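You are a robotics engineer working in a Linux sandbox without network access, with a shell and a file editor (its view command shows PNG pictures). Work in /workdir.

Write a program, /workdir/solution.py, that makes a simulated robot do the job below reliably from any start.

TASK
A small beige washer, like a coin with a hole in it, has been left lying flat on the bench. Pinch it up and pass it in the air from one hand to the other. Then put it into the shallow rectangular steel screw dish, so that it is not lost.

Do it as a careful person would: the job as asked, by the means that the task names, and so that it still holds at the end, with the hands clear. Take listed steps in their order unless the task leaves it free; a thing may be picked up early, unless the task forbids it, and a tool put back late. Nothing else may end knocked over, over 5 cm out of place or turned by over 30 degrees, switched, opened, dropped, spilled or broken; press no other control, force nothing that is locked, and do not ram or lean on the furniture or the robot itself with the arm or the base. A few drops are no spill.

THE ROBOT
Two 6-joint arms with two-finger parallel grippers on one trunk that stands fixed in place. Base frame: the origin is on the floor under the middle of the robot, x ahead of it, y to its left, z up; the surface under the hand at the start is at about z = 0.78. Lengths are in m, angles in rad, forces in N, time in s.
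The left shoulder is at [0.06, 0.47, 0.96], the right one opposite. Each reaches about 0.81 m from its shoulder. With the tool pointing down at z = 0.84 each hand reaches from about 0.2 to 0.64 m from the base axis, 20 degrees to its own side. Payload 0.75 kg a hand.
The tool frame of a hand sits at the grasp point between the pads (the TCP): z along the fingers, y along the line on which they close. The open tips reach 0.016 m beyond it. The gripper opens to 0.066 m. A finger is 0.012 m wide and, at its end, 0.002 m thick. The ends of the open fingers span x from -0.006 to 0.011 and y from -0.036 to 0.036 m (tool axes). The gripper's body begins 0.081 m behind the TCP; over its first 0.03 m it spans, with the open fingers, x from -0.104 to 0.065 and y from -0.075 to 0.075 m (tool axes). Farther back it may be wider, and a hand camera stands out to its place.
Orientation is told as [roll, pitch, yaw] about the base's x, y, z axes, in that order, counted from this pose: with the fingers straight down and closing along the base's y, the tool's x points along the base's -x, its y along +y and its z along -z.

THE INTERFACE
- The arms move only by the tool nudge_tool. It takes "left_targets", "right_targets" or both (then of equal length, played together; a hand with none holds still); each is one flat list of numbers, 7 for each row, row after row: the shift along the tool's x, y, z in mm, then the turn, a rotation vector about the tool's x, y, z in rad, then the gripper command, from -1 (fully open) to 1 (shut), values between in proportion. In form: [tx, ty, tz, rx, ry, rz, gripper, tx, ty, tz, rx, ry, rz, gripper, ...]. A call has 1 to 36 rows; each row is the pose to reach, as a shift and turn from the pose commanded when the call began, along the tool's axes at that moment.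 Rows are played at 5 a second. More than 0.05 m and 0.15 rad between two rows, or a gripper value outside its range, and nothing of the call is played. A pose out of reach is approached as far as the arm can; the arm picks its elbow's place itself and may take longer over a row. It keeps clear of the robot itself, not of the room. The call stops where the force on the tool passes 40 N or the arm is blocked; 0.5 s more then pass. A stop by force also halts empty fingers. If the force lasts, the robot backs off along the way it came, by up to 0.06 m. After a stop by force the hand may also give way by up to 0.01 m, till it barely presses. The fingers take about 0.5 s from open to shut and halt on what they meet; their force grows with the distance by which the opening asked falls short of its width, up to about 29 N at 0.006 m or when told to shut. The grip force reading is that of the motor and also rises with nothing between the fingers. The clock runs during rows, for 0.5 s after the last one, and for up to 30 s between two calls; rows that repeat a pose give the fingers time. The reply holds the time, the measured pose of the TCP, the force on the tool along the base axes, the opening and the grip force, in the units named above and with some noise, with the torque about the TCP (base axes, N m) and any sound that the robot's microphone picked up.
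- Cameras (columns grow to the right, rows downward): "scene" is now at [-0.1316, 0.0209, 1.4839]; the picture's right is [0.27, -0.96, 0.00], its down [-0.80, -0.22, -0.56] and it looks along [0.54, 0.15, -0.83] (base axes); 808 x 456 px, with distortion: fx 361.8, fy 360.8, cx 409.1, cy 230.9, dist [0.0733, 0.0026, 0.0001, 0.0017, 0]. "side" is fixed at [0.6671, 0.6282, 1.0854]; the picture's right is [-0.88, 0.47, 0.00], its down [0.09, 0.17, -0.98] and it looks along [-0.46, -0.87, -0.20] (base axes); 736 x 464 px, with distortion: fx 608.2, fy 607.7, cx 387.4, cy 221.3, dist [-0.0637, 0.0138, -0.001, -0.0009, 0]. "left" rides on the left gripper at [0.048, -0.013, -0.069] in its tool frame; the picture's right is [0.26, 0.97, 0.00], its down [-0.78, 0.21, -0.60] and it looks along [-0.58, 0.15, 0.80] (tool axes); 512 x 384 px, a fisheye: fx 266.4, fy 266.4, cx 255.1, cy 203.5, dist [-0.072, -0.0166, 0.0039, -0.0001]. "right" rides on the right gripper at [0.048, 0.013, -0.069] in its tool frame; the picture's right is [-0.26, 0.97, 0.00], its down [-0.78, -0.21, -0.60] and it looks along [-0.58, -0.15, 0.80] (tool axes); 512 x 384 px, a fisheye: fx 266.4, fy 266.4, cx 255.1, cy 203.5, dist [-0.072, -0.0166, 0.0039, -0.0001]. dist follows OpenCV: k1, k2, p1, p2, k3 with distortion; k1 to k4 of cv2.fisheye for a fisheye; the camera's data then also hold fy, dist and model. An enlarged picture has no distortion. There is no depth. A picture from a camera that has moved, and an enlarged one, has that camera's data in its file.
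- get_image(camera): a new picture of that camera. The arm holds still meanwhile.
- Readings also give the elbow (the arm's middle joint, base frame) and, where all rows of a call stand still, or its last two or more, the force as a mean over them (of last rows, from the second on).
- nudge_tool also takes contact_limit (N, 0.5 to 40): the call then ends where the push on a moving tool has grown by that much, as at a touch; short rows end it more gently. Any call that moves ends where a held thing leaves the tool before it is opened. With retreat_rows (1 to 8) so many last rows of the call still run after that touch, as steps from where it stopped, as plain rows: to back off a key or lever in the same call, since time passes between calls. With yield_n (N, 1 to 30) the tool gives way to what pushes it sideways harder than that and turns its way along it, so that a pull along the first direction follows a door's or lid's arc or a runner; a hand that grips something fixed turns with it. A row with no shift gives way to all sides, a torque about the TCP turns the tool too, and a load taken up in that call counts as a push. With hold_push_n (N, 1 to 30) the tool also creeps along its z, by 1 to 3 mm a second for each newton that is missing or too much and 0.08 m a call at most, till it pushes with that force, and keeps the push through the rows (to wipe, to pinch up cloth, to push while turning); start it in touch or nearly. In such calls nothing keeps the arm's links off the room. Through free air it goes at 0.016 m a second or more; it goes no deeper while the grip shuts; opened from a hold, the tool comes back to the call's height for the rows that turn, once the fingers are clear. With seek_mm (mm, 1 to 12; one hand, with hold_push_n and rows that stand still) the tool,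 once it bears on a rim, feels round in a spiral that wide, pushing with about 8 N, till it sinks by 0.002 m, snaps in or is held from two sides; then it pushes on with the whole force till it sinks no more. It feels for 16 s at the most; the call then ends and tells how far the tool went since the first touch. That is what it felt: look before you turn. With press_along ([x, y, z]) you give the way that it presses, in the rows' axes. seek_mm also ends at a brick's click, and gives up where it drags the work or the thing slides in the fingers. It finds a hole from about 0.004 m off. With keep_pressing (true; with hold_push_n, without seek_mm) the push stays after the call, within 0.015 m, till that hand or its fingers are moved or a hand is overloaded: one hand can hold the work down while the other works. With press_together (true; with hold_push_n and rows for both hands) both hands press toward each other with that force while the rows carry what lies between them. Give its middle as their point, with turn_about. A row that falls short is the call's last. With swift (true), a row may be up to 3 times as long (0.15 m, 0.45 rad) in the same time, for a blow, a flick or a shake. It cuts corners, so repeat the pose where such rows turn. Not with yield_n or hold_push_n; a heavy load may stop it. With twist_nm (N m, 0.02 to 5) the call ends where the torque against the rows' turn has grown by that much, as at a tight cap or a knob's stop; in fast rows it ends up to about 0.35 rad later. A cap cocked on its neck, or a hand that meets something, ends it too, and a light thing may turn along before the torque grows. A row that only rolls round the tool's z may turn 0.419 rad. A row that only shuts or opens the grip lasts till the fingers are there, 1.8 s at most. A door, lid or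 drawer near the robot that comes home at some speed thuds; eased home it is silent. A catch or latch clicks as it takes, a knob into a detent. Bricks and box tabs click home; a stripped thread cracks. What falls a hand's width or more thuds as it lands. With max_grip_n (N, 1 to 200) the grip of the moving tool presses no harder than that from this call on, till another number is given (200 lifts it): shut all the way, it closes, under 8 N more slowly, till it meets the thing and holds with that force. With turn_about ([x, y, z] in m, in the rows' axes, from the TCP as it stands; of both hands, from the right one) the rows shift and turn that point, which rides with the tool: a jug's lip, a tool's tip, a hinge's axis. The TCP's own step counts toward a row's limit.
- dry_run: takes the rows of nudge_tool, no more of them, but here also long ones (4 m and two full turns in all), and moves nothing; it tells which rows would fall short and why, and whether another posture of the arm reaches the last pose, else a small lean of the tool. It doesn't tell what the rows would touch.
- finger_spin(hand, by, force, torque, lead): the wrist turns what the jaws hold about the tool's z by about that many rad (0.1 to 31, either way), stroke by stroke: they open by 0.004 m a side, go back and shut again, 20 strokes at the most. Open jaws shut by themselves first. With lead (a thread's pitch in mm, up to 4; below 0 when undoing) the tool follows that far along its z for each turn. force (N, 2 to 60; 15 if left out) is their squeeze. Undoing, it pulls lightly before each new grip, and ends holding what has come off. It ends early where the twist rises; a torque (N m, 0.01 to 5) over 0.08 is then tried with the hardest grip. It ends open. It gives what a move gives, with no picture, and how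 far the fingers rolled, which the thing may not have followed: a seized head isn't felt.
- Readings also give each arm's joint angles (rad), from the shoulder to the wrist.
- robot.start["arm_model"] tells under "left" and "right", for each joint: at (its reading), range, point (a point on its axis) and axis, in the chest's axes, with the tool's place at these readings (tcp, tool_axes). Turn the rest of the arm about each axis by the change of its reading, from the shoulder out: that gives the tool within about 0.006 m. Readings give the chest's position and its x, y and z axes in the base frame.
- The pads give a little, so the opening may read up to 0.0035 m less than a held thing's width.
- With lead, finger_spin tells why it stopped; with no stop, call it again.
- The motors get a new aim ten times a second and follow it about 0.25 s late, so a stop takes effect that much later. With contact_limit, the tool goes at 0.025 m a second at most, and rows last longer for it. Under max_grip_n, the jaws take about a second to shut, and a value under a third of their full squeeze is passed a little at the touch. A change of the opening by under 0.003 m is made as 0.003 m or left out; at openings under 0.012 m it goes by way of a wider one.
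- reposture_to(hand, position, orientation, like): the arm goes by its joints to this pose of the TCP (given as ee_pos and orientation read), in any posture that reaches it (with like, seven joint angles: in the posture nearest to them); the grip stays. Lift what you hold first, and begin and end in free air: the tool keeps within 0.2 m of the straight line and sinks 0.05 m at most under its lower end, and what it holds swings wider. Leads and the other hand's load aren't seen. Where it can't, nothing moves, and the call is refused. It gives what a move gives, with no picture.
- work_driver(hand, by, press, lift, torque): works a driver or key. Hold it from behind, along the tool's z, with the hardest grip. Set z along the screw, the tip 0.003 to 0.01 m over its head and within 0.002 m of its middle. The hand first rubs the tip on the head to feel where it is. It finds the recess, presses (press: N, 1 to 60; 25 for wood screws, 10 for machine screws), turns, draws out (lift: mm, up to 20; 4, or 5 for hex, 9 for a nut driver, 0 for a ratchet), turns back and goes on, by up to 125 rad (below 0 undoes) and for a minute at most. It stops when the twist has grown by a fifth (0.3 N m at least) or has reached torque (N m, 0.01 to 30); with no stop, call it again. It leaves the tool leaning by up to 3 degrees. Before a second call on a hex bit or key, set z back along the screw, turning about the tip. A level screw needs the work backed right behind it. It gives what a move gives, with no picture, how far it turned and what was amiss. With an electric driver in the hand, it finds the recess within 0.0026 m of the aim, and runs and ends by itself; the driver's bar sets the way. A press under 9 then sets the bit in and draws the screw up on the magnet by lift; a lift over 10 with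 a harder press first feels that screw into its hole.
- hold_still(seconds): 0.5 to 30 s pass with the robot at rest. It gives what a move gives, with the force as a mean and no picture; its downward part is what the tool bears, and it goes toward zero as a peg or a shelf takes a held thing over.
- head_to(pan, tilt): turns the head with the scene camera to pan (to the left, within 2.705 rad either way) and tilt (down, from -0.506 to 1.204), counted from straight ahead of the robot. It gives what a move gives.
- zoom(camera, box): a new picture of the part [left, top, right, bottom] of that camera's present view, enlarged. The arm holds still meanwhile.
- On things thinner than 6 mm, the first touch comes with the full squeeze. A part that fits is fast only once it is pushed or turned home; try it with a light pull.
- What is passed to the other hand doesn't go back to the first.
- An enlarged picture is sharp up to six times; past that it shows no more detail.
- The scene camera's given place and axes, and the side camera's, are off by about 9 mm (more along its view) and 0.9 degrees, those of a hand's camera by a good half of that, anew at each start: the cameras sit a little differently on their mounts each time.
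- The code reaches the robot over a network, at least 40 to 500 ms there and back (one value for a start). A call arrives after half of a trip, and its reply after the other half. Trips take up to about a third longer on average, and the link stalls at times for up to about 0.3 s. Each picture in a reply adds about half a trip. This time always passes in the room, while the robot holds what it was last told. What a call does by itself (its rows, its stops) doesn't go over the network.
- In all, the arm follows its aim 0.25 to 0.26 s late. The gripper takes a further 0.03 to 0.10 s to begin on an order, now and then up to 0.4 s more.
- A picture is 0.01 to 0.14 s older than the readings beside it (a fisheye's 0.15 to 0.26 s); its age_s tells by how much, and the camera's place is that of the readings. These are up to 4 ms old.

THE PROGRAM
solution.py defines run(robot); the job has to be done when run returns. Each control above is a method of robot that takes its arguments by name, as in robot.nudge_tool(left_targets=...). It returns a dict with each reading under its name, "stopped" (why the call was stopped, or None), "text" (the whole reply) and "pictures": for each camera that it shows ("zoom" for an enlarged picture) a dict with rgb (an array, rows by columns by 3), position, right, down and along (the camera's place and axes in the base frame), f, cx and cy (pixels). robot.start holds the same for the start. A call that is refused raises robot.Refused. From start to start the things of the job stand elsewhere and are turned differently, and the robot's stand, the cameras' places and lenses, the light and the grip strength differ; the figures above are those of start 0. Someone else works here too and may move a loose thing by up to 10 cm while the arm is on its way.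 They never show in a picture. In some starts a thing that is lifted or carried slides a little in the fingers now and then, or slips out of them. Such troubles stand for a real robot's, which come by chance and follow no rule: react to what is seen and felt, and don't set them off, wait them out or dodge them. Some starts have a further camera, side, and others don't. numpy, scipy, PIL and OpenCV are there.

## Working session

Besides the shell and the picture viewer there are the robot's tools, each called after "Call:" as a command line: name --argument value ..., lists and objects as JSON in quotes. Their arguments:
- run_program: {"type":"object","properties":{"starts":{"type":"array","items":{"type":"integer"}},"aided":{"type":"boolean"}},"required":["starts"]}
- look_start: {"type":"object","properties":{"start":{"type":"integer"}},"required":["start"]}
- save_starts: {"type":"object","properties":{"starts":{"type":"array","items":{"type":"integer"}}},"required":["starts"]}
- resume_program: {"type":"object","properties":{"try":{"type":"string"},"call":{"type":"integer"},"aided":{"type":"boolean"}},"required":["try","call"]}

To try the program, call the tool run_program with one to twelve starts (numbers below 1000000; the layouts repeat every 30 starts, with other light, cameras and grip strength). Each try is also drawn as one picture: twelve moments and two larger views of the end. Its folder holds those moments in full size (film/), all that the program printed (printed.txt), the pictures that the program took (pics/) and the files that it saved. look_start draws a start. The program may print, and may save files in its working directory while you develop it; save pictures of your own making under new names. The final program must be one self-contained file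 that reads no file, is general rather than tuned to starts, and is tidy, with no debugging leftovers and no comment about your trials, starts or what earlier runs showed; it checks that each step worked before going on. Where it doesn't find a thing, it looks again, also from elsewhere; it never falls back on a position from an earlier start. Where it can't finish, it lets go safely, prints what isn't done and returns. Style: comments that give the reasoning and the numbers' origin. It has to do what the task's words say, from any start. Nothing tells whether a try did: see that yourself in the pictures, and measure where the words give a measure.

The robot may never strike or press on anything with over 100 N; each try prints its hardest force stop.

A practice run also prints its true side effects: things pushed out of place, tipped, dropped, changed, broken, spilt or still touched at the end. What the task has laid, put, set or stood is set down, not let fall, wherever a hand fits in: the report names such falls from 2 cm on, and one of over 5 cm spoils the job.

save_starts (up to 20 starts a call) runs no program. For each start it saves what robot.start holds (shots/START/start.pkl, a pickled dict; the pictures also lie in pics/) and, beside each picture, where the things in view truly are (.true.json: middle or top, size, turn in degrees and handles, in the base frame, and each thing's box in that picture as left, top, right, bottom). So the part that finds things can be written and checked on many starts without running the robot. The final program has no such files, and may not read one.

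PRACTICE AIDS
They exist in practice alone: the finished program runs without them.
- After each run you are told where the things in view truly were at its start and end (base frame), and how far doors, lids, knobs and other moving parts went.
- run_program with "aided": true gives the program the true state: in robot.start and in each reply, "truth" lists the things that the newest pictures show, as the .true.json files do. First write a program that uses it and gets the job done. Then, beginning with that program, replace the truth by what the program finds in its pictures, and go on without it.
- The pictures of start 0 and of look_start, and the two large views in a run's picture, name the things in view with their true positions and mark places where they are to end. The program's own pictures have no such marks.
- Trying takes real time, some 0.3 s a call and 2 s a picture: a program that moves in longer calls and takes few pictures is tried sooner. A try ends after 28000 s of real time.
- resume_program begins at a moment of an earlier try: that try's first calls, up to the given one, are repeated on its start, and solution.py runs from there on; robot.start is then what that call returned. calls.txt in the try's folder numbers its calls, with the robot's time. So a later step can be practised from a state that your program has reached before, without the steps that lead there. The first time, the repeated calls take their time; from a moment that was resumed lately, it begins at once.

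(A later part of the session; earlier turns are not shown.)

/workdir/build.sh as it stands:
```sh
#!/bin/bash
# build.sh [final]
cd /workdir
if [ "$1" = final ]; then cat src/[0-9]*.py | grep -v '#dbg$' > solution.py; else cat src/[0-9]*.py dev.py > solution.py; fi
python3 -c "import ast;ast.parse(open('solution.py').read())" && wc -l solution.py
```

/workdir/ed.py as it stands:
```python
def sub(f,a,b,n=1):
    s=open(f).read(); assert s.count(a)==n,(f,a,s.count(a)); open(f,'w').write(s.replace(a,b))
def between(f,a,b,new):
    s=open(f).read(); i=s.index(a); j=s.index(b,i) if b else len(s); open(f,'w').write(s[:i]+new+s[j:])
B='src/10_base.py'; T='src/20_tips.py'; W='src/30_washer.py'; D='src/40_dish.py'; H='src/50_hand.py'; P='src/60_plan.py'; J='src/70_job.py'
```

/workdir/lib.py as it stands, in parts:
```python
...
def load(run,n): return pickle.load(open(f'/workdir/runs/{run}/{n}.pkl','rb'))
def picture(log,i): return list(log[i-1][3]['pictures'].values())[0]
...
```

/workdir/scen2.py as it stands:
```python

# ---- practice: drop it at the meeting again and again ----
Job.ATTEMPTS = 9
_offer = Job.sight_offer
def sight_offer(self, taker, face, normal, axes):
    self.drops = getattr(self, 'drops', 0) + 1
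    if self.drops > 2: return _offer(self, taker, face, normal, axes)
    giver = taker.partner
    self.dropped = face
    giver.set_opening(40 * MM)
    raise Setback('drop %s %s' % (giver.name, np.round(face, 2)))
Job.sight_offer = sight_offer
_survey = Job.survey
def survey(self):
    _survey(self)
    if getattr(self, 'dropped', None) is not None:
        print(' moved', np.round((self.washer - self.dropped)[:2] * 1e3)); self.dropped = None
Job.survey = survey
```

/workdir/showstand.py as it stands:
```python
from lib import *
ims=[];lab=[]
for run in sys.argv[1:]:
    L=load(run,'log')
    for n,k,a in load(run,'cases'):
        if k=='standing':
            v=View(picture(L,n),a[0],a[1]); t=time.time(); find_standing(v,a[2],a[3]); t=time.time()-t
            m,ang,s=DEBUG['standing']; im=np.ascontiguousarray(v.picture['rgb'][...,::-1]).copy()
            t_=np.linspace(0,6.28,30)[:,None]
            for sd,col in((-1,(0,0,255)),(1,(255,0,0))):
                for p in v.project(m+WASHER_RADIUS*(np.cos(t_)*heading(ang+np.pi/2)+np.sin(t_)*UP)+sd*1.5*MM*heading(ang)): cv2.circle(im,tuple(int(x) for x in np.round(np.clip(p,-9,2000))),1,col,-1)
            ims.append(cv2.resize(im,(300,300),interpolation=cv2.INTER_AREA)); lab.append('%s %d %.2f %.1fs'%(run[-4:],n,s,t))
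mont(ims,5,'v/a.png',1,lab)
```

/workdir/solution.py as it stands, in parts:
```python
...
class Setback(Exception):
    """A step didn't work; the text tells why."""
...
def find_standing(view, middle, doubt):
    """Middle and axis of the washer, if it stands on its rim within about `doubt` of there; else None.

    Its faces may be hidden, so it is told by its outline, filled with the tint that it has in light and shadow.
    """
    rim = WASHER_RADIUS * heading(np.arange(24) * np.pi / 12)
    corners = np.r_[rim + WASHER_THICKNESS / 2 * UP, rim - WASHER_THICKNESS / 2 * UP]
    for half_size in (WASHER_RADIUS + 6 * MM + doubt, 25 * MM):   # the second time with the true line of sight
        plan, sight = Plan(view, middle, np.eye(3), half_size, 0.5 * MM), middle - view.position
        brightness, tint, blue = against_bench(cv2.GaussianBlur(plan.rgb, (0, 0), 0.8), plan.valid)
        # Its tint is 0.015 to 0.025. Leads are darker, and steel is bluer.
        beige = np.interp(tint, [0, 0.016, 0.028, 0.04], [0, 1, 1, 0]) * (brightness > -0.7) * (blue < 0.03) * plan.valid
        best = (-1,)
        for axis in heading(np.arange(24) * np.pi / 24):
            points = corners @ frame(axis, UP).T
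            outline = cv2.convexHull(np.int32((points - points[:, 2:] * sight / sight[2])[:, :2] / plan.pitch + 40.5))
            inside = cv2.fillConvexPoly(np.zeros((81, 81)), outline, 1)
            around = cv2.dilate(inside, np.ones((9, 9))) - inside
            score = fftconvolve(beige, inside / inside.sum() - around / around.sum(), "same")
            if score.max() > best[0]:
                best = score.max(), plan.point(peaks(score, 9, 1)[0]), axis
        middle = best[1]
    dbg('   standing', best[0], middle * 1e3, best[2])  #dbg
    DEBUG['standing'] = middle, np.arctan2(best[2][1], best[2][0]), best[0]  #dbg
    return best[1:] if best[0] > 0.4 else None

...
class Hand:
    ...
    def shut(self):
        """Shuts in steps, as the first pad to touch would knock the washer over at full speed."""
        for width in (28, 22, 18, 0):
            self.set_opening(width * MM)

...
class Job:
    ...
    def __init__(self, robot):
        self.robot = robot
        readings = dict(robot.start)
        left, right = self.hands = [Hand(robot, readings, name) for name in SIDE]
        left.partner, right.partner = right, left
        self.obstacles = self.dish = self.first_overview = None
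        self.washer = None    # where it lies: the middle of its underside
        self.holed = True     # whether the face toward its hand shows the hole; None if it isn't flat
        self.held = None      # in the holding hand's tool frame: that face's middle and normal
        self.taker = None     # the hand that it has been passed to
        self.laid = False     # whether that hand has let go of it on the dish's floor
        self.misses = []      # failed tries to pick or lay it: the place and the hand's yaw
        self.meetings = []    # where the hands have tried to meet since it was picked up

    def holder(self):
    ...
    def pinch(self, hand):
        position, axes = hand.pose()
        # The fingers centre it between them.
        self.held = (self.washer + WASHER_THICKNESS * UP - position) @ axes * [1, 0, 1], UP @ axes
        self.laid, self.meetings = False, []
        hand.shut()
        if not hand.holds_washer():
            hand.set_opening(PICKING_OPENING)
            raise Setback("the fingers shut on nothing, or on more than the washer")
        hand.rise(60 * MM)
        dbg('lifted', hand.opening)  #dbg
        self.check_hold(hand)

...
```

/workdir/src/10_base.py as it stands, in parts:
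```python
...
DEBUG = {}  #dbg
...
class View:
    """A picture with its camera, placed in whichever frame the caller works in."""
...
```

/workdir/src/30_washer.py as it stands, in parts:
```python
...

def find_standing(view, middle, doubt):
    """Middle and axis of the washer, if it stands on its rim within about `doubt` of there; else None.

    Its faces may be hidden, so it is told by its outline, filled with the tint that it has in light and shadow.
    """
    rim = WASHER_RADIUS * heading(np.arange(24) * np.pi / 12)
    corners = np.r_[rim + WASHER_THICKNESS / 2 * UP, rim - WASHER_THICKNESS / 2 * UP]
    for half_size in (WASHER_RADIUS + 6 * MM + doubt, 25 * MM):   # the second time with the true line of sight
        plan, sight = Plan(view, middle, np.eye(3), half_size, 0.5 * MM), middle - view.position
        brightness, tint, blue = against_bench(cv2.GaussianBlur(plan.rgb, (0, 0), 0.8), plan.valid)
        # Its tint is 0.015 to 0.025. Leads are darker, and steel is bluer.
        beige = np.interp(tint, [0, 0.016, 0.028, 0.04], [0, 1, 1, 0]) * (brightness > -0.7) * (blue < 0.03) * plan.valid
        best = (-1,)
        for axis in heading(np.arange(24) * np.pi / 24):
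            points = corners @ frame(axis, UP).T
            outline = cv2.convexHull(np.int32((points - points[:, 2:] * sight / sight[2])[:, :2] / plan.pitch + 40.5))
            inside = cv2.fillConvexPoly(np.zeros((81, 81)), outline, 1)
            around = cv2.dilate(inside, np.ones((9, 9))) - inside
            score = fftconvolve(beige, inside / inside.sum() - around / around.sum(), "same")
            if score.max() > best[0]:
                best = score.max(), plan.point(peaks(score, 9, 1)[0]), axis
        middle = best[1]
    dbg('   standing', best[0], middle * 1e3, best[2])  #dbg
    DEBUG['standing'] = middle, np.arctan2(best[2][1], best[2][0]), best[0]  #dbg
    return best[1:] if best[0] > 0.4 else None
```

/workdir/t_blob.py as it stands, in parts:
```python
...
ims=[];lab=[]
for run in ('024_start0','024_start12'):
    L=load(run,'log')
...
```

```bash
cd /workdir; python3 showstand.py 026_start0 026_start12 026_start8; for s in 0 12 8; do grep "survey\|standing\|beside\|SETBACK\|plans" runs/026_start$s/dbg.txt | sed 's/array//g; s/  */ /g; s/\(\.[0-9][0-9][0-9]\)[0-9]*/\1/g' | cut -c1-200; echo; done
```

```text
[5] survey [(1.286, ([0.356, 0.01 , 0.78 ]), True), (0.472, ([0.608, 0.054, 0.78 ]), False), (0.460, ([ 0.57 , -0.014, 0.78 ]), False)] 0.780 [483. -1.5 794. ] 90
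[5] plans [(0.288, 'left', ([330., -5.])), (0.342, 'right', ([ 45., -10.]))]
[40] SETBACK drop left [0.38 0.08 1.06]
[44] survey [(0.78, ([0.395, 0.079, 0.78 ]), None), (0.489, ([ 0.569, -0.014, 0.78 ]), False), (0.446, ([0.608, 0.085, 0.78 ]), False)] 0.796 [483. -1.5 794. ] 90
[44] plans [(0.008, 'left', ([300., 0.])), (4.156, 'right', ([ 90., -30.]))]
[47] standing 0.686 [396. 80.5 789. ] [0. 1. 0.]
[49] standing 0.619 [395.5 81. 789. ] [0. 1. 0.]
[51] standing 0.578 [395. 81. 789.] [-0.13 0.99 0. ]
[58] beside [18.81 0.58 0.5 ]
[61] SETBACK the washer stood on its rim, and has been pushed over
[66] survey [(0.917, ([0.388, 0.091, 0.78 ]), False), (0.78, ([0.376, 0.088, 0.78 ]), None), (0.466, ([0.608, 0.054, 0.78 ]), False)] 0.782 [483. -1.5 794. ] 90
[66] plans [(9.176, 'left', ([315., 0.])), (17.058, 'right', ([105., -35.]))]
[87] SETBACK drop left [0.38 0.08 1.06]
[91] survey [(0.78, ([0.386, 0.077, 0.78 ]), None), (0.78, ([0.301, 0.108, 0.78 ]), None), (0.78, ([0.393, 0.127, 0.78 ]), None)] 0.782 [483. -1.5 794. ] 90
[91] plans [(0.202, 'left', ([300., -5.])), (8.133, 'right', ([120., -25.]))]
[94] standing 0.157 [360.5 105. 789. ] [-0.87 0.5 0. ]
[94] SETBACK the washer isn't seen standing on its rim
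[98] survey [(0.78, ([0.387, 0.077, 0.78 ]), None), (0.78, ([0.301, 0.108, 0.78 ]), None), (0.78, ([0.393, 0.128, 0.78 ]), None)] 0.794 [483. -1.5 794. ] 90
[98] plans [(0.097, 'left', ([255., 0.])), (6.723, 'right', ([ 75., -35.]))]
[101] standing 0.776 [392.5 81. 789. ] [0.13 0.99 0. ]
[103] standing 0.589 [393.5 82. 789. ] [0.13 0.99 0. ]
[105] standing 0.576 [392.5 81.5 789. ] [0.13 0.99 0. ]
[111] beside [18.29 0.08 2.19]
[114] SETBACK the washer stood on its rim, and has been pushed over
[119] survey [(0.978, ([0.387, 0.068, 0.78 ]), False), (0.78, ([0.391, 0.161, 0.78 ]), None), (0.78, ([0.326, 0.095, 0.78 ]), None)] 0.787 [483. -1.5 794. ] 90
[119] plans [(0.009, 'left', ([0., 0.])), (2.155, 'right', ([ 75., -25.]))]

[5] survey [(1.326, ([ 0.325, -0.179, 0.78 ]), True), (0.489, ([0.589, 0.062, 0.78 ]), False), (0.479, ([0.438, 0.01 , 0.78 ]), False)] 0.761 [459. -33. 794.] 91
[5] plans [(16.559, 'left', ([270., -40.])), (6.750, 'right', ([75., 20.]))]
[23] SETBACK the washer is no longer where it was
[28] survey [(1.509, ([ 0.401, -0.118, 0.78 ]), True), (0.78, ([ 0.395, -0.117, 0.78 ]), None), (0.524, ([0.589, 0.062, 0.78 ]), False)] 0.766 [459. -33. 794.] 91
[28] plans [(4.868, 'left', ([300., -35.])), (0.339, 'right', ([60., 0.]))]
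[52] SETBACK drop right [0.36 0.04 1.06]
[56] survey [(0.78, ([0.368, 0.068, 0.78 ]), None), (0.548, ([0.589, 0.062, 0.78 ]), False), (0.505, ([0.439, 0.01 , 0.78 ]), False)] 0.760 [459. -33. 794.] 91
[56] plans [(0.557, 'left', ([315., 0.])), (11.687, 'right', ([120., -30.]))]
[59] standing 0.527 [365. 51. 789.] [0. 1. 0.]
[61] standing 0.377 [364.5 52. 789. ] [0. 1. 0.]
[61] SETBACK the washer isn't seen standing on its rim
[65] survey [(0.78, ([0.368, 0.068, 0.78 ]), None), (0.533, ([0.589, 0.062, 0.78 ]), False), (0.487, ([0.585, 0.03 , 0.78 ]), False)] 0.769 [459. -33. 794.] 91
[67] survey [(0.78, ([0.368, 0.068, 0.78 ]), None), (0.533, ([0.589, 0.062, 0.78 ]), False), (0.487, ([0.585, 0.03 , 0.78 ]), False)] 0.828 [441. -46.5 794. ] 89
[69] survey [(0.78, ([0.368, 0.068, 0.78 ]), None), (0.652, ([0.511, 0.308, 0.78 ]), False), (0.533, ([0.589, 0.062, 0.78 ]), False)] 0.830 [438. -39. 794.] 89
[71] survey [(0.78, ([0.368, 0.068, 0.78 ]), None), (0.652, ([0.511, 0.308, 0.78 ]), False), (0.533, ([0.446, 0.326, 0.78 ]), False)] 0.830 [438. -39. 794.] 89
[74] survey [(0.78, ([0.368, 0.068, 0.78 ]), None), (0.652, ([0.511, 0.308, 0.78 ]), False), (0.553, ([0.563, 0.008, 0.78 ]), False)] 0.830 [438. -39. 794.] 89
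[76] survey [(0.78, ([0.368, 0.068, 0.78 ]), None), (0.652, ([0.511, 0.308, 0.78 ]), False), (0.559, ([ 0.592, -0.175, 0.78 ]), False)] 0.830 [438. -39. 794.] 89
[78] survey [(0.78, ([0.368, 0.068, 0.78 ]), None), (0.652, ([0.511, 0.308, 0.78 ]), False), (0.559, ([ 0.592, -0.175, 0.78 ]), False)] 0.830 [438. -39. 794.] 89
[79] plans [(2.586, 'left', ([315., 0.])), (12.667, 'right', ([105., -25.]))]
[82] standing 0.507 [365.5 51.5 789. ] [0. 1. 0.]
[84] standing 0.416 [364. 51.5 789. ] [-0.13 0.99 0. ]
[86] standing 0.430 [364.5 51. 789. ] [-0.13 0.99 0. ]
[93] beside [19.66 0.98 -2.08]
[96] SETBACK the washer stood on its rim, and has been pushed over
[101] survey [(1.216, ([0.377, 0.08 , 0.78 ]), True), (0.78, ([0.372, 0.079, 0.78 ]), None), (0.529, ([0.591, 0.061, 0.78 ]), False)] 0.773 [459. -33. 794.] 91
[101] plans [(0.055, 'left', ([330., 0.])), (14.405, 'right', ([105., -35.]))]
[122] SETBACK drop left [0.36 0.03 1.06]
[126] survey [(0.78, ([0.367, 0.056, 0.78 ]), None), (0.519, ([0.585, 0.03 , 0.78 ]), False), (0.510, ([0.591, 0.061, 0.78 ]), False)] 0.757 [459. -33. 794.] 91
[128] survey [(0.78, ([0.367, 0.056, 0.78 ]), None), (0.610, ([ 0.561, -0.002, 0.78 ]), False), (0.519, ([0.585, 0.03 , 0.78 ]), False)] 0.757 [459. -33. 794.] 91
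[130] survey [(0.78, ([0.367, 0.056, 0.78 ]), None), (0.610, ([ 0.561, -0.002, 0.78 ]), False), (0.547, ([0.51 , 0.305, 0.78 ]), False)] 0.865 [436.5 -46.5 794. ] 89
[132] survey [(0.78, ([0.367, 0.056, 0.78 ]), None), (0.610, ([ 0.561, -0.002, 0.78 ]), False), (0.597, ([ 0.56 , -0.001, 0.78 ]), False)] 0.865 [436.5 -46.5 794. ] 89
[135] survey [(0.78, ([0.367, 0.056, 0.78 ]), None), (0.610, ([ 0.561, -0.002, 0.78 ]), False), (0.597, ([ 0.56 , -0.001, 0.78 ]), False)] 0.865 [436.5 -46.5 794. ] 89
[137] survey [(0.78, ([0.367, 0.056, 0.78 ]), None), (0.610, ([ 0.561, -0.002, 0.78 ]), False), (0.597, ([ 0.56 , -0.001, 0.78 ]), False)] 0.865 [436.5 -46.5 794. ] 89
[139] survey [(0.78, ([0.367, 0.056, 0.78 ]), None), (0.610, ([ 0.561, -0.002, 0.78 ]), False), (0.597, ([ 0.56 , -0.001, 0.78 ]), False)] 0.865 [436.5 -46.5 794. ] 89
[140] plans [(10.643, 'left', ([315., -35.])), (21.241, 'right', ([ 45., -30.]))]
[143] SETBACK the washer is no longer where it was
[147] survey [(0.78, ([0.368, 0.056, 0.78 ]), None), (0.507, ([0.591, 0.061, 0.78 ]), False), (0.499, ([0.585, 0.03 , 0.78 ]), False)] 0.769 [459. -33. 794.] 91
[149] survey [(0.78, ([0.368, 0.056, 0.78 ]), None), (0.507, ([0.591, 0.061, 0.78 ]), False), (0.499, ([0.585, 0.03 , 0.78 ]), False)] 0.769 [459. -33. 794.] 91
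[151] survey [(0.78, ([0.368, 0.056, 0.78 ]), None), (0.567, ([0.362, 0.041, 0.78 ]), True), (0.514, ([0.512, 0.309, 0.78 ]), False)] 0.841 [438. -39. 794.] 89
[153] survey [(0.78, ([0.368, 0.056, 0.78 ]), None), (0.567, ([0.362, 0.041, 0.78 ]), True), (0.514, ([0.512, 0.309, 0.78 ]), False)] 0.841 [438. -39. 794.] 89
[156] survey [(0.78, ([0.368, 0.056, 0.78 ]), None), (0.628, ([0.555, 0.013, 0.78 ]), False), (0.567, ([0.362, 0.041, 0.78 ]), True)] 0.841 [438. -39. 794.] 89
[158] survey [(0.78, ([0.368, 0.056, 0.78 ]), None), (0.628, ([0.555, 0.013, 0.78 ]), False), (0.567, ([0.362, 0.041, 0.78 ]), True)] 0.841 [438. -39. 794.] 89
[160] survey [(0.78, ([0.368, 0.056, 0.78 ]), None), (0.628, ([0.555, 0.013, 0.78 ]), False), (0.567, ([0.362, 0.041, 0.78 ]), True)] 0.841 [438. -39. 794.] 89
[161] plans [(10.276, 'left', ([300., -35.])), (16.726, 'right', ([ 30., -35.]))]
[164] SETBACK the washer is no longer where it was
[168] survey [(0.78, ([0.367, 0.056, 0.78 ]), None), (0.535, ([0.591, 0.061, 0.78 ]), False), (0.501, ([0.439, 0.01 , 0.78 ]), False)] 0.762 [459. -33. 794.] 91
[170] survey [(0.78, ([0.367, 0.056, 0.78 ]), None), (0.535, ([0.591, 0.061, 0.78 ]), False), (0.501, ([0.439, 0.01 , 0.78 ]), False)] 0.762 [459. -33. 794.] 91
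[172] survey [(0.78, ([0.367, 0.056, 0.78 ]), None), (0.564, ([0.512, 0.31 , 0.78 ]), False), (0.535, ([0.591, 0.061, 0.78 ]), False)] 0.826 [439.5 -37.5 794. ] 89
[174] survey [(0.78, ([0.367, 0.056, 0.78 ]), None), (0.623, ([0.447, 0.326, 0.78 ]), False), (0.564, ([0.512, 0.31 , 0.78 ]), False)] 0.826 [439.5 -37.5 794. ] 89
[177] survey [(0.78, ([0.367, 0.056, 0.78 ]), None), (0.623, ([0.447, 0.326, 0.78 ]), False), (0.582, ([0.555, 0.013, 0.78 ]), False)] 0.826 [439.5 -37.5 794. ] 89
[179] survey [(0.78, ([0.367, 0.056, 0.78 ]), None), (0.623, ([0.447, 0.326, 0.78 ]), False), (0.582, ([0.555, 0.013, 0.78 ]), False)] 0.826 [439.5 -37.5 794. ] 89
[181] survey [(0.78, ([0.367, 0.056, 0.78 ]), None), (0.623, ([0.447, 0.326, 0.78 ]), False), (0.592, ([ 0.399, -0.002, 0.78 ]), False)] 0.826 [439.5 -37.5 794. ] 89
[182] plans []
[182] SETBACK no hand can get at the washer
[185] survey [(0.78, ([0.367, 0.056, 0.78 ]), None), (0.528, ([0.591, 0.061, 0.78 ]), False), (0.491, ([0.439, 0.01 , 0.78 ]), False)] 0.757 [459. -33. 794.] 91
[187] survey [(0.78, ([0.367, 0.056, 0.78 ]), None), (0.528, ([0.591, 0.061, 0.78 ]), False), (0.491, ([0.439, 0.01 , 0.78 ]), False)] 0.757 [459. -33. 794.] 91
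[189] survey [(0.78, ([0.367, 0.056, 0.78 ]), None), (0.528, ([0.591, 0.061, 0.78 ]), False), (0.514, ([0.362, 0.042, 0.78 ]), True)] 0.845 [438. -37.5 794. ] 89
[191] survey [(0.78, ([0.367, 0.056, 0.78 ]), None), (0.528, ([0.591, 0.061, 0.78 ]), False), (0.514, ([0.362, 0.042, 0.78 ]), True)] 0.845 [438. -37.5 794. ] 89
[194] survey [(0.78, ([0.367, 0.056, 0.78 ]), None), (0.592, ([0.555, 0.013, 0.78 ]), False), (0.528, ([0.591, 0.061, 0.78 ]), False)] 0.845 [438. -37.5 794. ] 89
[196] survey [(0.78, ([0.367, 0.056, 0.78 ]), None), (0.592, ([0.555, 0.013, 0.78 ]), False), (0.530, ([ 0.603, -0.15 , 0.78 ]), False)] 0.845 [438. -37.5 794. ] 89
[198] survey [(0.78, ([0.367, 0.056, 0.78 ]), None), (0.623, ([0.638, 0.086, 0.78 ]), False), (0.592, ([0.555, 0.013, 0.78 ]), False)] 0.845 [438. -37.5 794. ] 89
[199] plans [(18.779, 'left', ([345., -40.]))]
[202] SETBACK the washer is no longer where it was

[5] survey [(1.574, ([0.4 , 0.08, 0.78]), True), (0.546, ([0.618, 0.125, 0.78 ]), False), (0.527, ([0.53 , 0.028, 0.78 ]), True)] 0.948 [492. 66. 794.] 91
[5] plans [(11.580, 'left', ([0., 0.])), (1.428, 'right', ([ 60., -25.]))]
[40] SETBACK drop right [0.39 0.06 1.06]
[44] survey [(0.78, ([0.404, 0.075, 0.78 ]), None), (0.567, ([0.618, 0.125, 0.78 ]), False), (0.493, ([0.475, 0.026, 0.78 ]), False)] 0.944 [492. 66. 794.] 90
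[44] plans [(11.557, 'left', ([240., 0.])), (1.349, 'right', ([ 60., -25.]))]
[47] standing 0.330 [393.5 58. 789. ] [-0.13 0.99 0. ]
[47] SETBACK the washer isn't seen standing on its rim
[51] survey [(0.78, ([0.404, 0.075, 0.78 ]), None), (0.564, ([0.618, 0.125, 0.78 ]), False), (0.501, ([0.475, 0.026, 0.78 ]), False)] 0.944 [492. 66. 794.] 90
[53] survey [(0.78, ([0.404, 0.075, 0.78 ]), None), (0.634, ([0.574, 0. , 0.78 ]), False), (0.564, ([0.618, 0.125, 0.78 ]), False)] 0.944 [492. 66. 794.] 90
[55] survey [(0.78, ([0.404, 0.075, 0.78 ]), None), (0.682, ([0.39 , 0.044, 0.78 ]), False), (0.634, ([0.574, 0. , 0.78 ]), False)] 0.944 [492. 66. 794.] 90
[57] survey [(0.78, ([0.404, 0.075, 0.78 ]), None), (0.682, ([0.39 , 0.044, 0.78 ]), False), (0.634, ([0.574, 0. , 0.78 ]), False)] 0.944 [492. 66. 794.] 90
[60] survey [(0.78, ([0.404, 0.075, 0.78 ]), None), (0.682, ([0.39 , 0.044, 0.78 ]), False), (0.634, ([0.574, 0. , 0.78 ]), False)] 0.944 [492. 66. 794.] 90
[62] survey [(0.78, ([0.404, 0.075, 0.78 ]), None), (0.682, ([0.39 , 0.044, 0.78 ]), False), (0.634, ([0.574, 0. , 0.78 ]), False)] 0.944 [492. 66. 794.] 90
[63] plans [(11.621, 'left', ([315., -5.])), (-0.234, 'right', ([ 60., -20.]))]
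[66] SETBACK the washer is no longer where it was
[70] survey [(0.78, ([0.404, 0.075, 0.78 ]), None), (0.567, ([0.619, 0.125, 0.78 ]), False), (0.503, ([0.53 , 0.028, 0.78 ]), False)] 0.945 [492. 66. 794.] 90
[72] survey [(0.78, ([0.404, 0.075, 0.78 ]), None), (0.609, ([ 0.574, -0.002, 0.78 ]), False), (0.567, ([0.619, 0.125, 0.78 ]), False)] 0.945 [492. 66. 794.] 90
[74] survey [(0.78, ([0.404, 0.075, 0.78 ]), None), (0.636, ([0.39 , 0.043, 0.78 ]), False), (0.609, ([ 0.574, -0.002, 0.78 ]), False)] 0.945 [492. 66. 794.] 90
[76] survey [(0.78, ([0.404, 0.075, 0.78 ]), None), (0.636, ([0.39 , 0.043, 0.78 ]), False), (0.610, ([0.667, 0.156, 0.78 ]), False)] 0.945 [492. 66. 794.] 90
[79] survey [(0.78, ([0.404, 0.075, 0.78 ]), None), (0.636, ([0.39 , 0.043, 0.78 ]), False), (0.630, ([0.398, 0.048, 0.78 ]), True)] 0.945 [492. 66. 794.] 90
[81] survey [(0.78, ([0.404, 0.075, 0.78 ]), None), (0.636, ([0.39 , 0.043, 0.78 ]), False), (0.630, ([0.398, 0.048, 0.78 ]), True)] 0.945 [492. 66. 794.] 90
[82] plans [(11.620, 'left', ([240., 0.])), (2.511, 'right', ([ 30., -30.]))]
[85] standing 0.479 [400.5 63.5 789. ] [-0.13 0.99 0. ]
[87] standing 0.372 [397. 63.5 789. ] [-0.13 0.99 0. ]
[87] SETBACK the washer isn't seen standing on its rim
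[91] survey [(0.78, ([0.404, 0.075, 0.78 ]), None), (0.551, ([0.619, 0.125, 0.78 ]), False), (0.519, ([0.53 , 0.028, 0.78 ]), False)] 0.943 [492. 66. 794.] 90
[93] survey [(0.78, ([0.404, 0.075, 0.78 ]), None), (0.594, ([ 0.574, -0.001, 0.78 ]), False), (0.572, ([0.605, 0.108, 0.78 ]), False)] 0.943 [492. 66. 794.] 90
[95] survey [(0.78, ([0.404, 0.075, 0.78 ]), None), (0.704, ([0.391, 0.045, 0.78 ]), False), (0.594, ([ 0.574, -0.001, 0.78 ]), False)] 0.943 [492. 66. 794.] 90
[97] survey [(0.78, ([0.404, 0.075, 0.78 ]), None), (0.704, ([0.391, 0.045, 0.78 ]), False), (0.594, ([ 0.574, -0.001, 0.78 ]), False)] 0.943 [492. 66. 794.] 90
[100] survey [(0.78, ([0.404, 0.075, 0.78 ]), None), (0.704, ([0.391, 0.045, 0.78 ]), False), (0.594, ([ 0.574, -0.001, 0.78 ]), False)] 0.943 [492. 66. 794.] 90
[102] survey [(0.78, ([0.404, 0.075, 0.78 ]), None), (0.704, ([0.391, 0.045, 0.78 ]), False), (0.594, ([ 0.574, -0.001, 0.78 ]), False)] 0.943 [492. 66. 794.] 90
[103] plans [(11.621, 'left', ([315., -5.])), (-0.043, 'right', ([ 30., -20.]))]
[106] SETBACK the washer is no longer where it was
[110] survey [(0.78, ([0.404, 0.075, 0.78 ]), None), (0.564, ([0.618, 0.125, 0.78 ]), False), (0.508, ([0.53 , 0.028, 0.78 ]), True)] 0.942 [492. 66. 794.] 90
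[112] survey [(0.78, ([0.404, 0.075, 0.78 ]), None), (0.564, ([0.618, 0.125, 0.78 ]), False), (0.536, ([0.602, 0.109, 0.78 ]), False)] 0.942 [492. 66. 794.] 90
[114] survey [(0.78, ([0.404, 0.075, 0.78 ]), None), (0.647, ([0.391, 0.044, 0.78 ]), False), (0.564, ([0.618, 0.125, 0.78 ]), False)] 0.942 [492. 66. 794.] 90
[116] survey [(0.78, ([0.404, 0.075, 0.78 ]), None), (0.647, ([0.391, 0.044, 0.78 ]), False), (0.564, ([0.618, 0.125, 0.78 ]), False)] 0.942 [492. 66. 794.] 90
[119] survey [(0.78, ([0.404, 0.075, 0.78 ]), None), (0.647, ([0.391, 0.044, 0.78 ]), False), (0.641, ([0.319, 0.227, 0.78 ]), False)] 0.942 [492. 66. 794.] 90
[121] survey [(0.78, ([0.404, 0.075, 0.78 ]), None), (0.647, ([0.391, 0.044, 0.78 ]), False), (0.641, ([0.319, 0.227, 0.78 ]), False)] 0.942 [492. 66. 794.] 90
[122] plans [(16.511, 'left', ([345., 5.]))]
[125] SETBACK the washer is no longer where it was
[129] survey [(0.78, ([0.404, 0.075, 0.78 ]), None), (0.567, ([0.618, 0.125, 0.78 ]), False), (0.541, ([0.53 , 0.028, 0.78 ]), False)] 0.945 [492. 66. 794.] 90
[131] survey [(0.78, ([0.404, 0.075, 0.78 ]), None), (0.604, ([0.606, 0.108, 0.78 ]), False), (0.567, ([0.618, 0.125, 0.78 ]), False)] 0.945 [492. 66. 794.] 90
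[133] survey [(0.78, ([0.404, 0.075, 0.78 ]), None), (0.633, ([0.39 , 0.044, 0.78 ]), False), (0.604, ([0.606, 0.108, 0.78 ]), False)] 0.945 [492. 66. 794.] 90
[135] survey [(0.78, ([0.404, 0.075, 0.78 ]), None), (0.633, ([0.39 , 0.044, 0.78 ]), False), (0.604, ([0.606, 0.108, 0.78 ]), False)] 0.945 [492. 66. 794.] 90
[138] survey [(0.78, ([0.404, 0.075, 0.78 ]), None), (0.633, ([0.39 , 0.044, 0.78 ]), False), (0.604, ([0.606, 0.108, 0.78 ]), False)] 0.945 [492. 66. 794.] 90
[140] survey [(0.78, ([0.404, 0.075, 0.78 ]), None), (0.633, ([0.39 , 0.044, 0.78 ]), False), (0.604, ([0.606, 0.108, 0.78 ]), False)] 0.945 [492. 66. 794.] 90
[141] plans [(35.630, 'left', ([345., -25.]))]
[144] SETBACK the washer is no longer where it was
[148] survey [(0.78, ([0.404, 0.075, 0.78 ]), None), (0.550, ([0.62 , 0.126, 0.78 ]), False), (0.536, ([0.53 , 0.028, 0.78 ]), False)] 0.942 [492. 66. 794.] 90
[150] survey [(0.78, ([0.404, 0.075, 0.78 ]), None), (0.691, ([ 0.672, -0.054, 0.78 ]), False), (0.550, ([0.62 , 0.126, 0.78 ]), False)] 0.942 [492. 66. 794.] 90
[152] survey [(0.78, ([0.404, 0.075, 0.78 ]), None), (0.694, ([0.391, 0.044, 0.78 ]), False), (0.691, ([ 0.672, -0.054, 0.78 ]), False)] 0.942 [492. 66. 794.] 90
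[154] survey [(0.78, ([0.404, 0.075, 0.78 ]), None), (0.694, ([0.391, 0.044, 0.78 ]), False), (0.691, ([ 0.672, -0.054, 0.78 ]), False)] 0.942 [492. 66. 794.] 90
[157] survey [(0.78, ([0.404, 0.075, 0.78 ]), None), (0.694, ([0.391, 0.044, 0.78 ]), False), (0.691, ([ 0.672, -0.054, 0.78 ]), False)] 0.942 [492. 66. 794.] 90
[159] survey [(0.78, ([0.404, 0.075, 0.78 ]), None), (0.694, ([0.391, 0.044, 0.78 ]), False), (0.691, ([ 0.672, -0.054, 0.78 ]), False)] 0.942 [492. 66. 794.] 90
[160] plans []
[160] SETBACK no hand can get at the washer
[163] survey [(0.78, ([0.404, 0.075, 0.78 ]), None), (0.566, ([0.618, 0.125, 0.78 ]), False), (0.509, ([0.53 , 0.028, 0.78 ]), True)] 0.942 [492. 66. 794.] 90
[165] survey [(0.78, ([0.404, 0.075, 0.78 ]), None), (0.774, ([ 0.672, -0.054, 0.78 ]), False), (0.566, ([0.618, 0.125, 0.78 ]), False)] 0.942 [492. 66. 794.] 90
[167] survey [(0.78, ([0.404, 0.075, 0.78 ]), None), (0.774, ([ 0.672, -0.054, 0.78 ]), False), (0.677, ([0.391, 0.044, 0.78 ]), False)] 0.942 [492. 66. 794.] 90
[169] survey [(0.78, ([0.404, 0.075, 0.78 ]), None), (0.774, ([ 0.672, -0.054, 0.78 ]), False), (0.677, ([0.391, 0.044, 0.78 ]), False)] 0.942 [492. 66. 794.] 90
[172] survey [(0.78, ([0.404, 0.075, 0.78 ]), None), (0.774, ([ 0.672, -0.054, 0.78 ]), False), (0.677, ([0.391, 0.044, 0.78 ]), False)] 0.942 [492. 66. 794.] 90
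[174] survey [(0.78, ([0.404, 0.075, 0.78 ]), None), (0.774, ([ 0.672, -0.054, 0.78 ]), False), (0.677, ([0.391, 0.044, 0.78 ]), False)] 0.942 [492. 66. 794.] 90
[175] plans []
[175] SETBACK no hand can get at the washer
```

View /workdir/v/a.png

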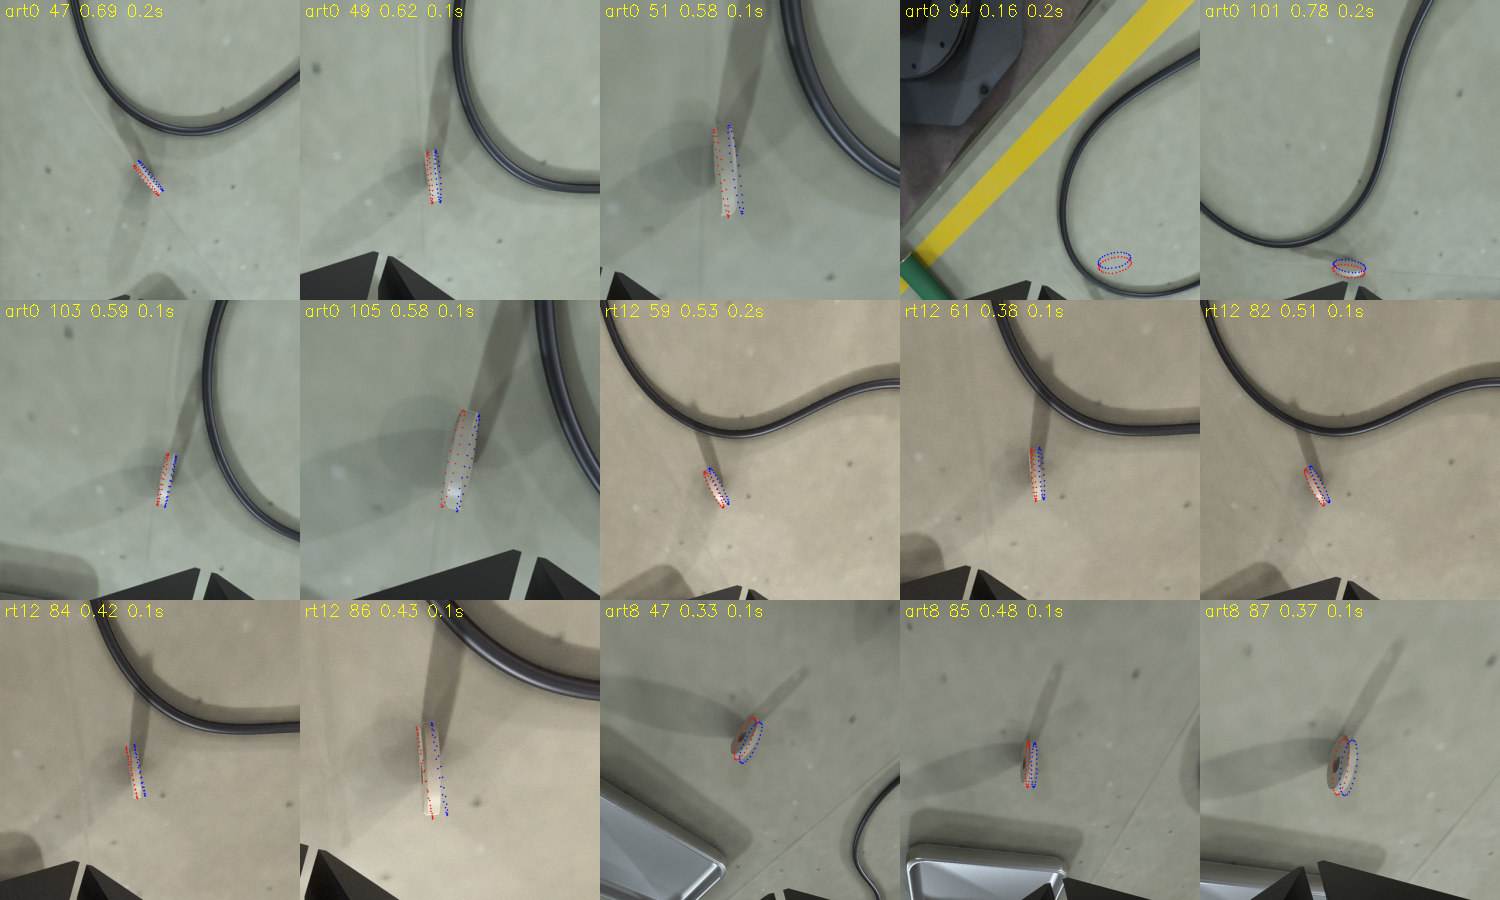

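```bash
cd /workdir; cat > t_st.py <<'E'
from lib import *
import itertools
src=open('src/30_washer.py').read(); fn=src[src.index('def find_standing'):]
C=[]
neg={('024_start0',48),('024_start0',50),('026_start0',94)}|{('024_start12',n) for n in (50,150,152,154,172,174,176,191,193,195)}
for run in ('024_start0','024_start12','026_start0','026_start12','026_start8'):
    L=load(run,'log')
    for n,k,a in load(run,'cases'):
        if k=='standing': C.append(((run,n) in neg,View(picture(L,n),a[0],a[1]),a[2],a[3]))
for rng,br,bl in (('[0, 0.016, 0.028, 0.04]',-0.7,0.03),('[0, 0.016, 0.04, 0.055]',-0.7,0.03),('[0, 0.016, 0.04, 0.055]',-0.9,0.03),('[0, 0.016, 0.04, 0.055]',-0.7,0.05),('[0, 0.012, 0.04, 0.055]',-0.7,0.03),('[0, 0.02, 0.04, 0.055]',-0.7,0.03)):
    exec(fn.replace('[0, 0.016, 0.028, 0.04]',rng).replace('> -0.7','> %g'%br).replace('< 0.03)','< %g)'%bl))
    S=[]
    for ng,v,m,d in C: find_standing(v,m,d); S.append(DEBUG['standing'][2])
    S=np.array(S); N=np.array([c[0] for c in C]); print(rng,br,bl,np.sort(S[~N])[:8],np.sort(S[N])[::-1])
E
python3 t_st.py
```

```text
[0, 0.016, 0.028, 0.04] -0.7 0.03 [0.33 0.37 0.38 0.42 0.43 0.48 0.51 0.51] [0.54 0.52 0.47 0.43 0.38 0.37 0.22 0.16 0.16 0.15 0.14 0.12 0.11]
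[0, 0.016, 0.04, 0.055] -0.7 0.03 [0.33 0.38 0.38 0.42 0.43 0.48 0.51 0.51] [0.52 0.47 0.43 0.43 0.38 0.37 0.22 0.16 0.16 0.15 0.14 0.13 0.11]
[0, 0.016, 0.04, 0.055] -0.9 0.03 [0.15 0.38 0.39 0.42 0.43 0.48 0.5  0.5 ] [0.54 0.52 0.47 0.43 0.38 0.37 0.31 0.16 0.16 0.16 0.15 0.15 0.12]
[0, 0.016, 0.04, 0.055] -0.7 0.05 [0.33 0.38 0.39 0.43 0.44 0.48 0.54 0.55] [0.52 0.47 0.43 0.42 0.38 0.37 0.23 0.23 0.16 0.16 0.15 0.15 0.13]
[0, 0.012, 0.04, 0.055] -0.7 0.03 [0.37 0.42 0.45 0.49 0.5  0.52 0.56 0.56] [0.59 0.55 0.5  0.49 0.47 0.47 0.28 0.22 0.21 0.2  0.18 0.17 0.15]
[0, 0.02, 0.04, 0.055] -0.7 0.03 [0.29 0.31 0.33 0.34 0.35 0.42 0.42 0.43] [0.44 0.39 0.38 0.35 0.31 0.3  0.18 0.13 0.13 0.12 0.12 0.11 0.09]
```

```bash
cd /workdir; python3 - <<'E'
from ed import *
sub(W,'''        # Its tint is 0.015 to 0.025. Leads are darker, and steel is bluer.
        beige = np.interp(tint, [0, 0.016, 0.028, 0.04], [0, 1, 1, 0])''','''        # Its tint is 0.012 to 0.03. Leads are darker, and steel is bluer.
        beige = np.interp(tint, [0, 0.012, 0.03, 0.045], [0, 1, 1, 0])''')
sub(W,'''    return best[1:] if best[0] > 0.4 else None''','''    return best[1:] if best[0] > 0.3 else None   # the bare bench gives about 0.2''')
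sub(J,'''        self.laid, self.meetings = False, []
        hand.shut()''','''        hand.shut()''')
sub(J,'''            raise Setback("the fingers shut on nothing, or on more than the washer")
''','''            raise Setback("the fingers shut on nothing, or on more than the washer")
        self.laid, self.meetings, self.misses = False, [], []
''')
sub(J,'''        self.misses = []      # failed tries to pick or lay it: the place and the hand's yaw
        self.meetings = []    # where the hands have tried to meet since it was picked up
''','''        self.misses = []      # failed tries since the last good pinch, to pick or lay it: place and yaw
        self.meetings = []    # where the hands have tried to meet since then
''')
E
./build.sh; cat scen2.py >> solution.py; sed -i 's/Job.ATTEMPTS = 9/Job.ATTEMPTS = 10/' solution.py
```

```text
1530 solution.py
```

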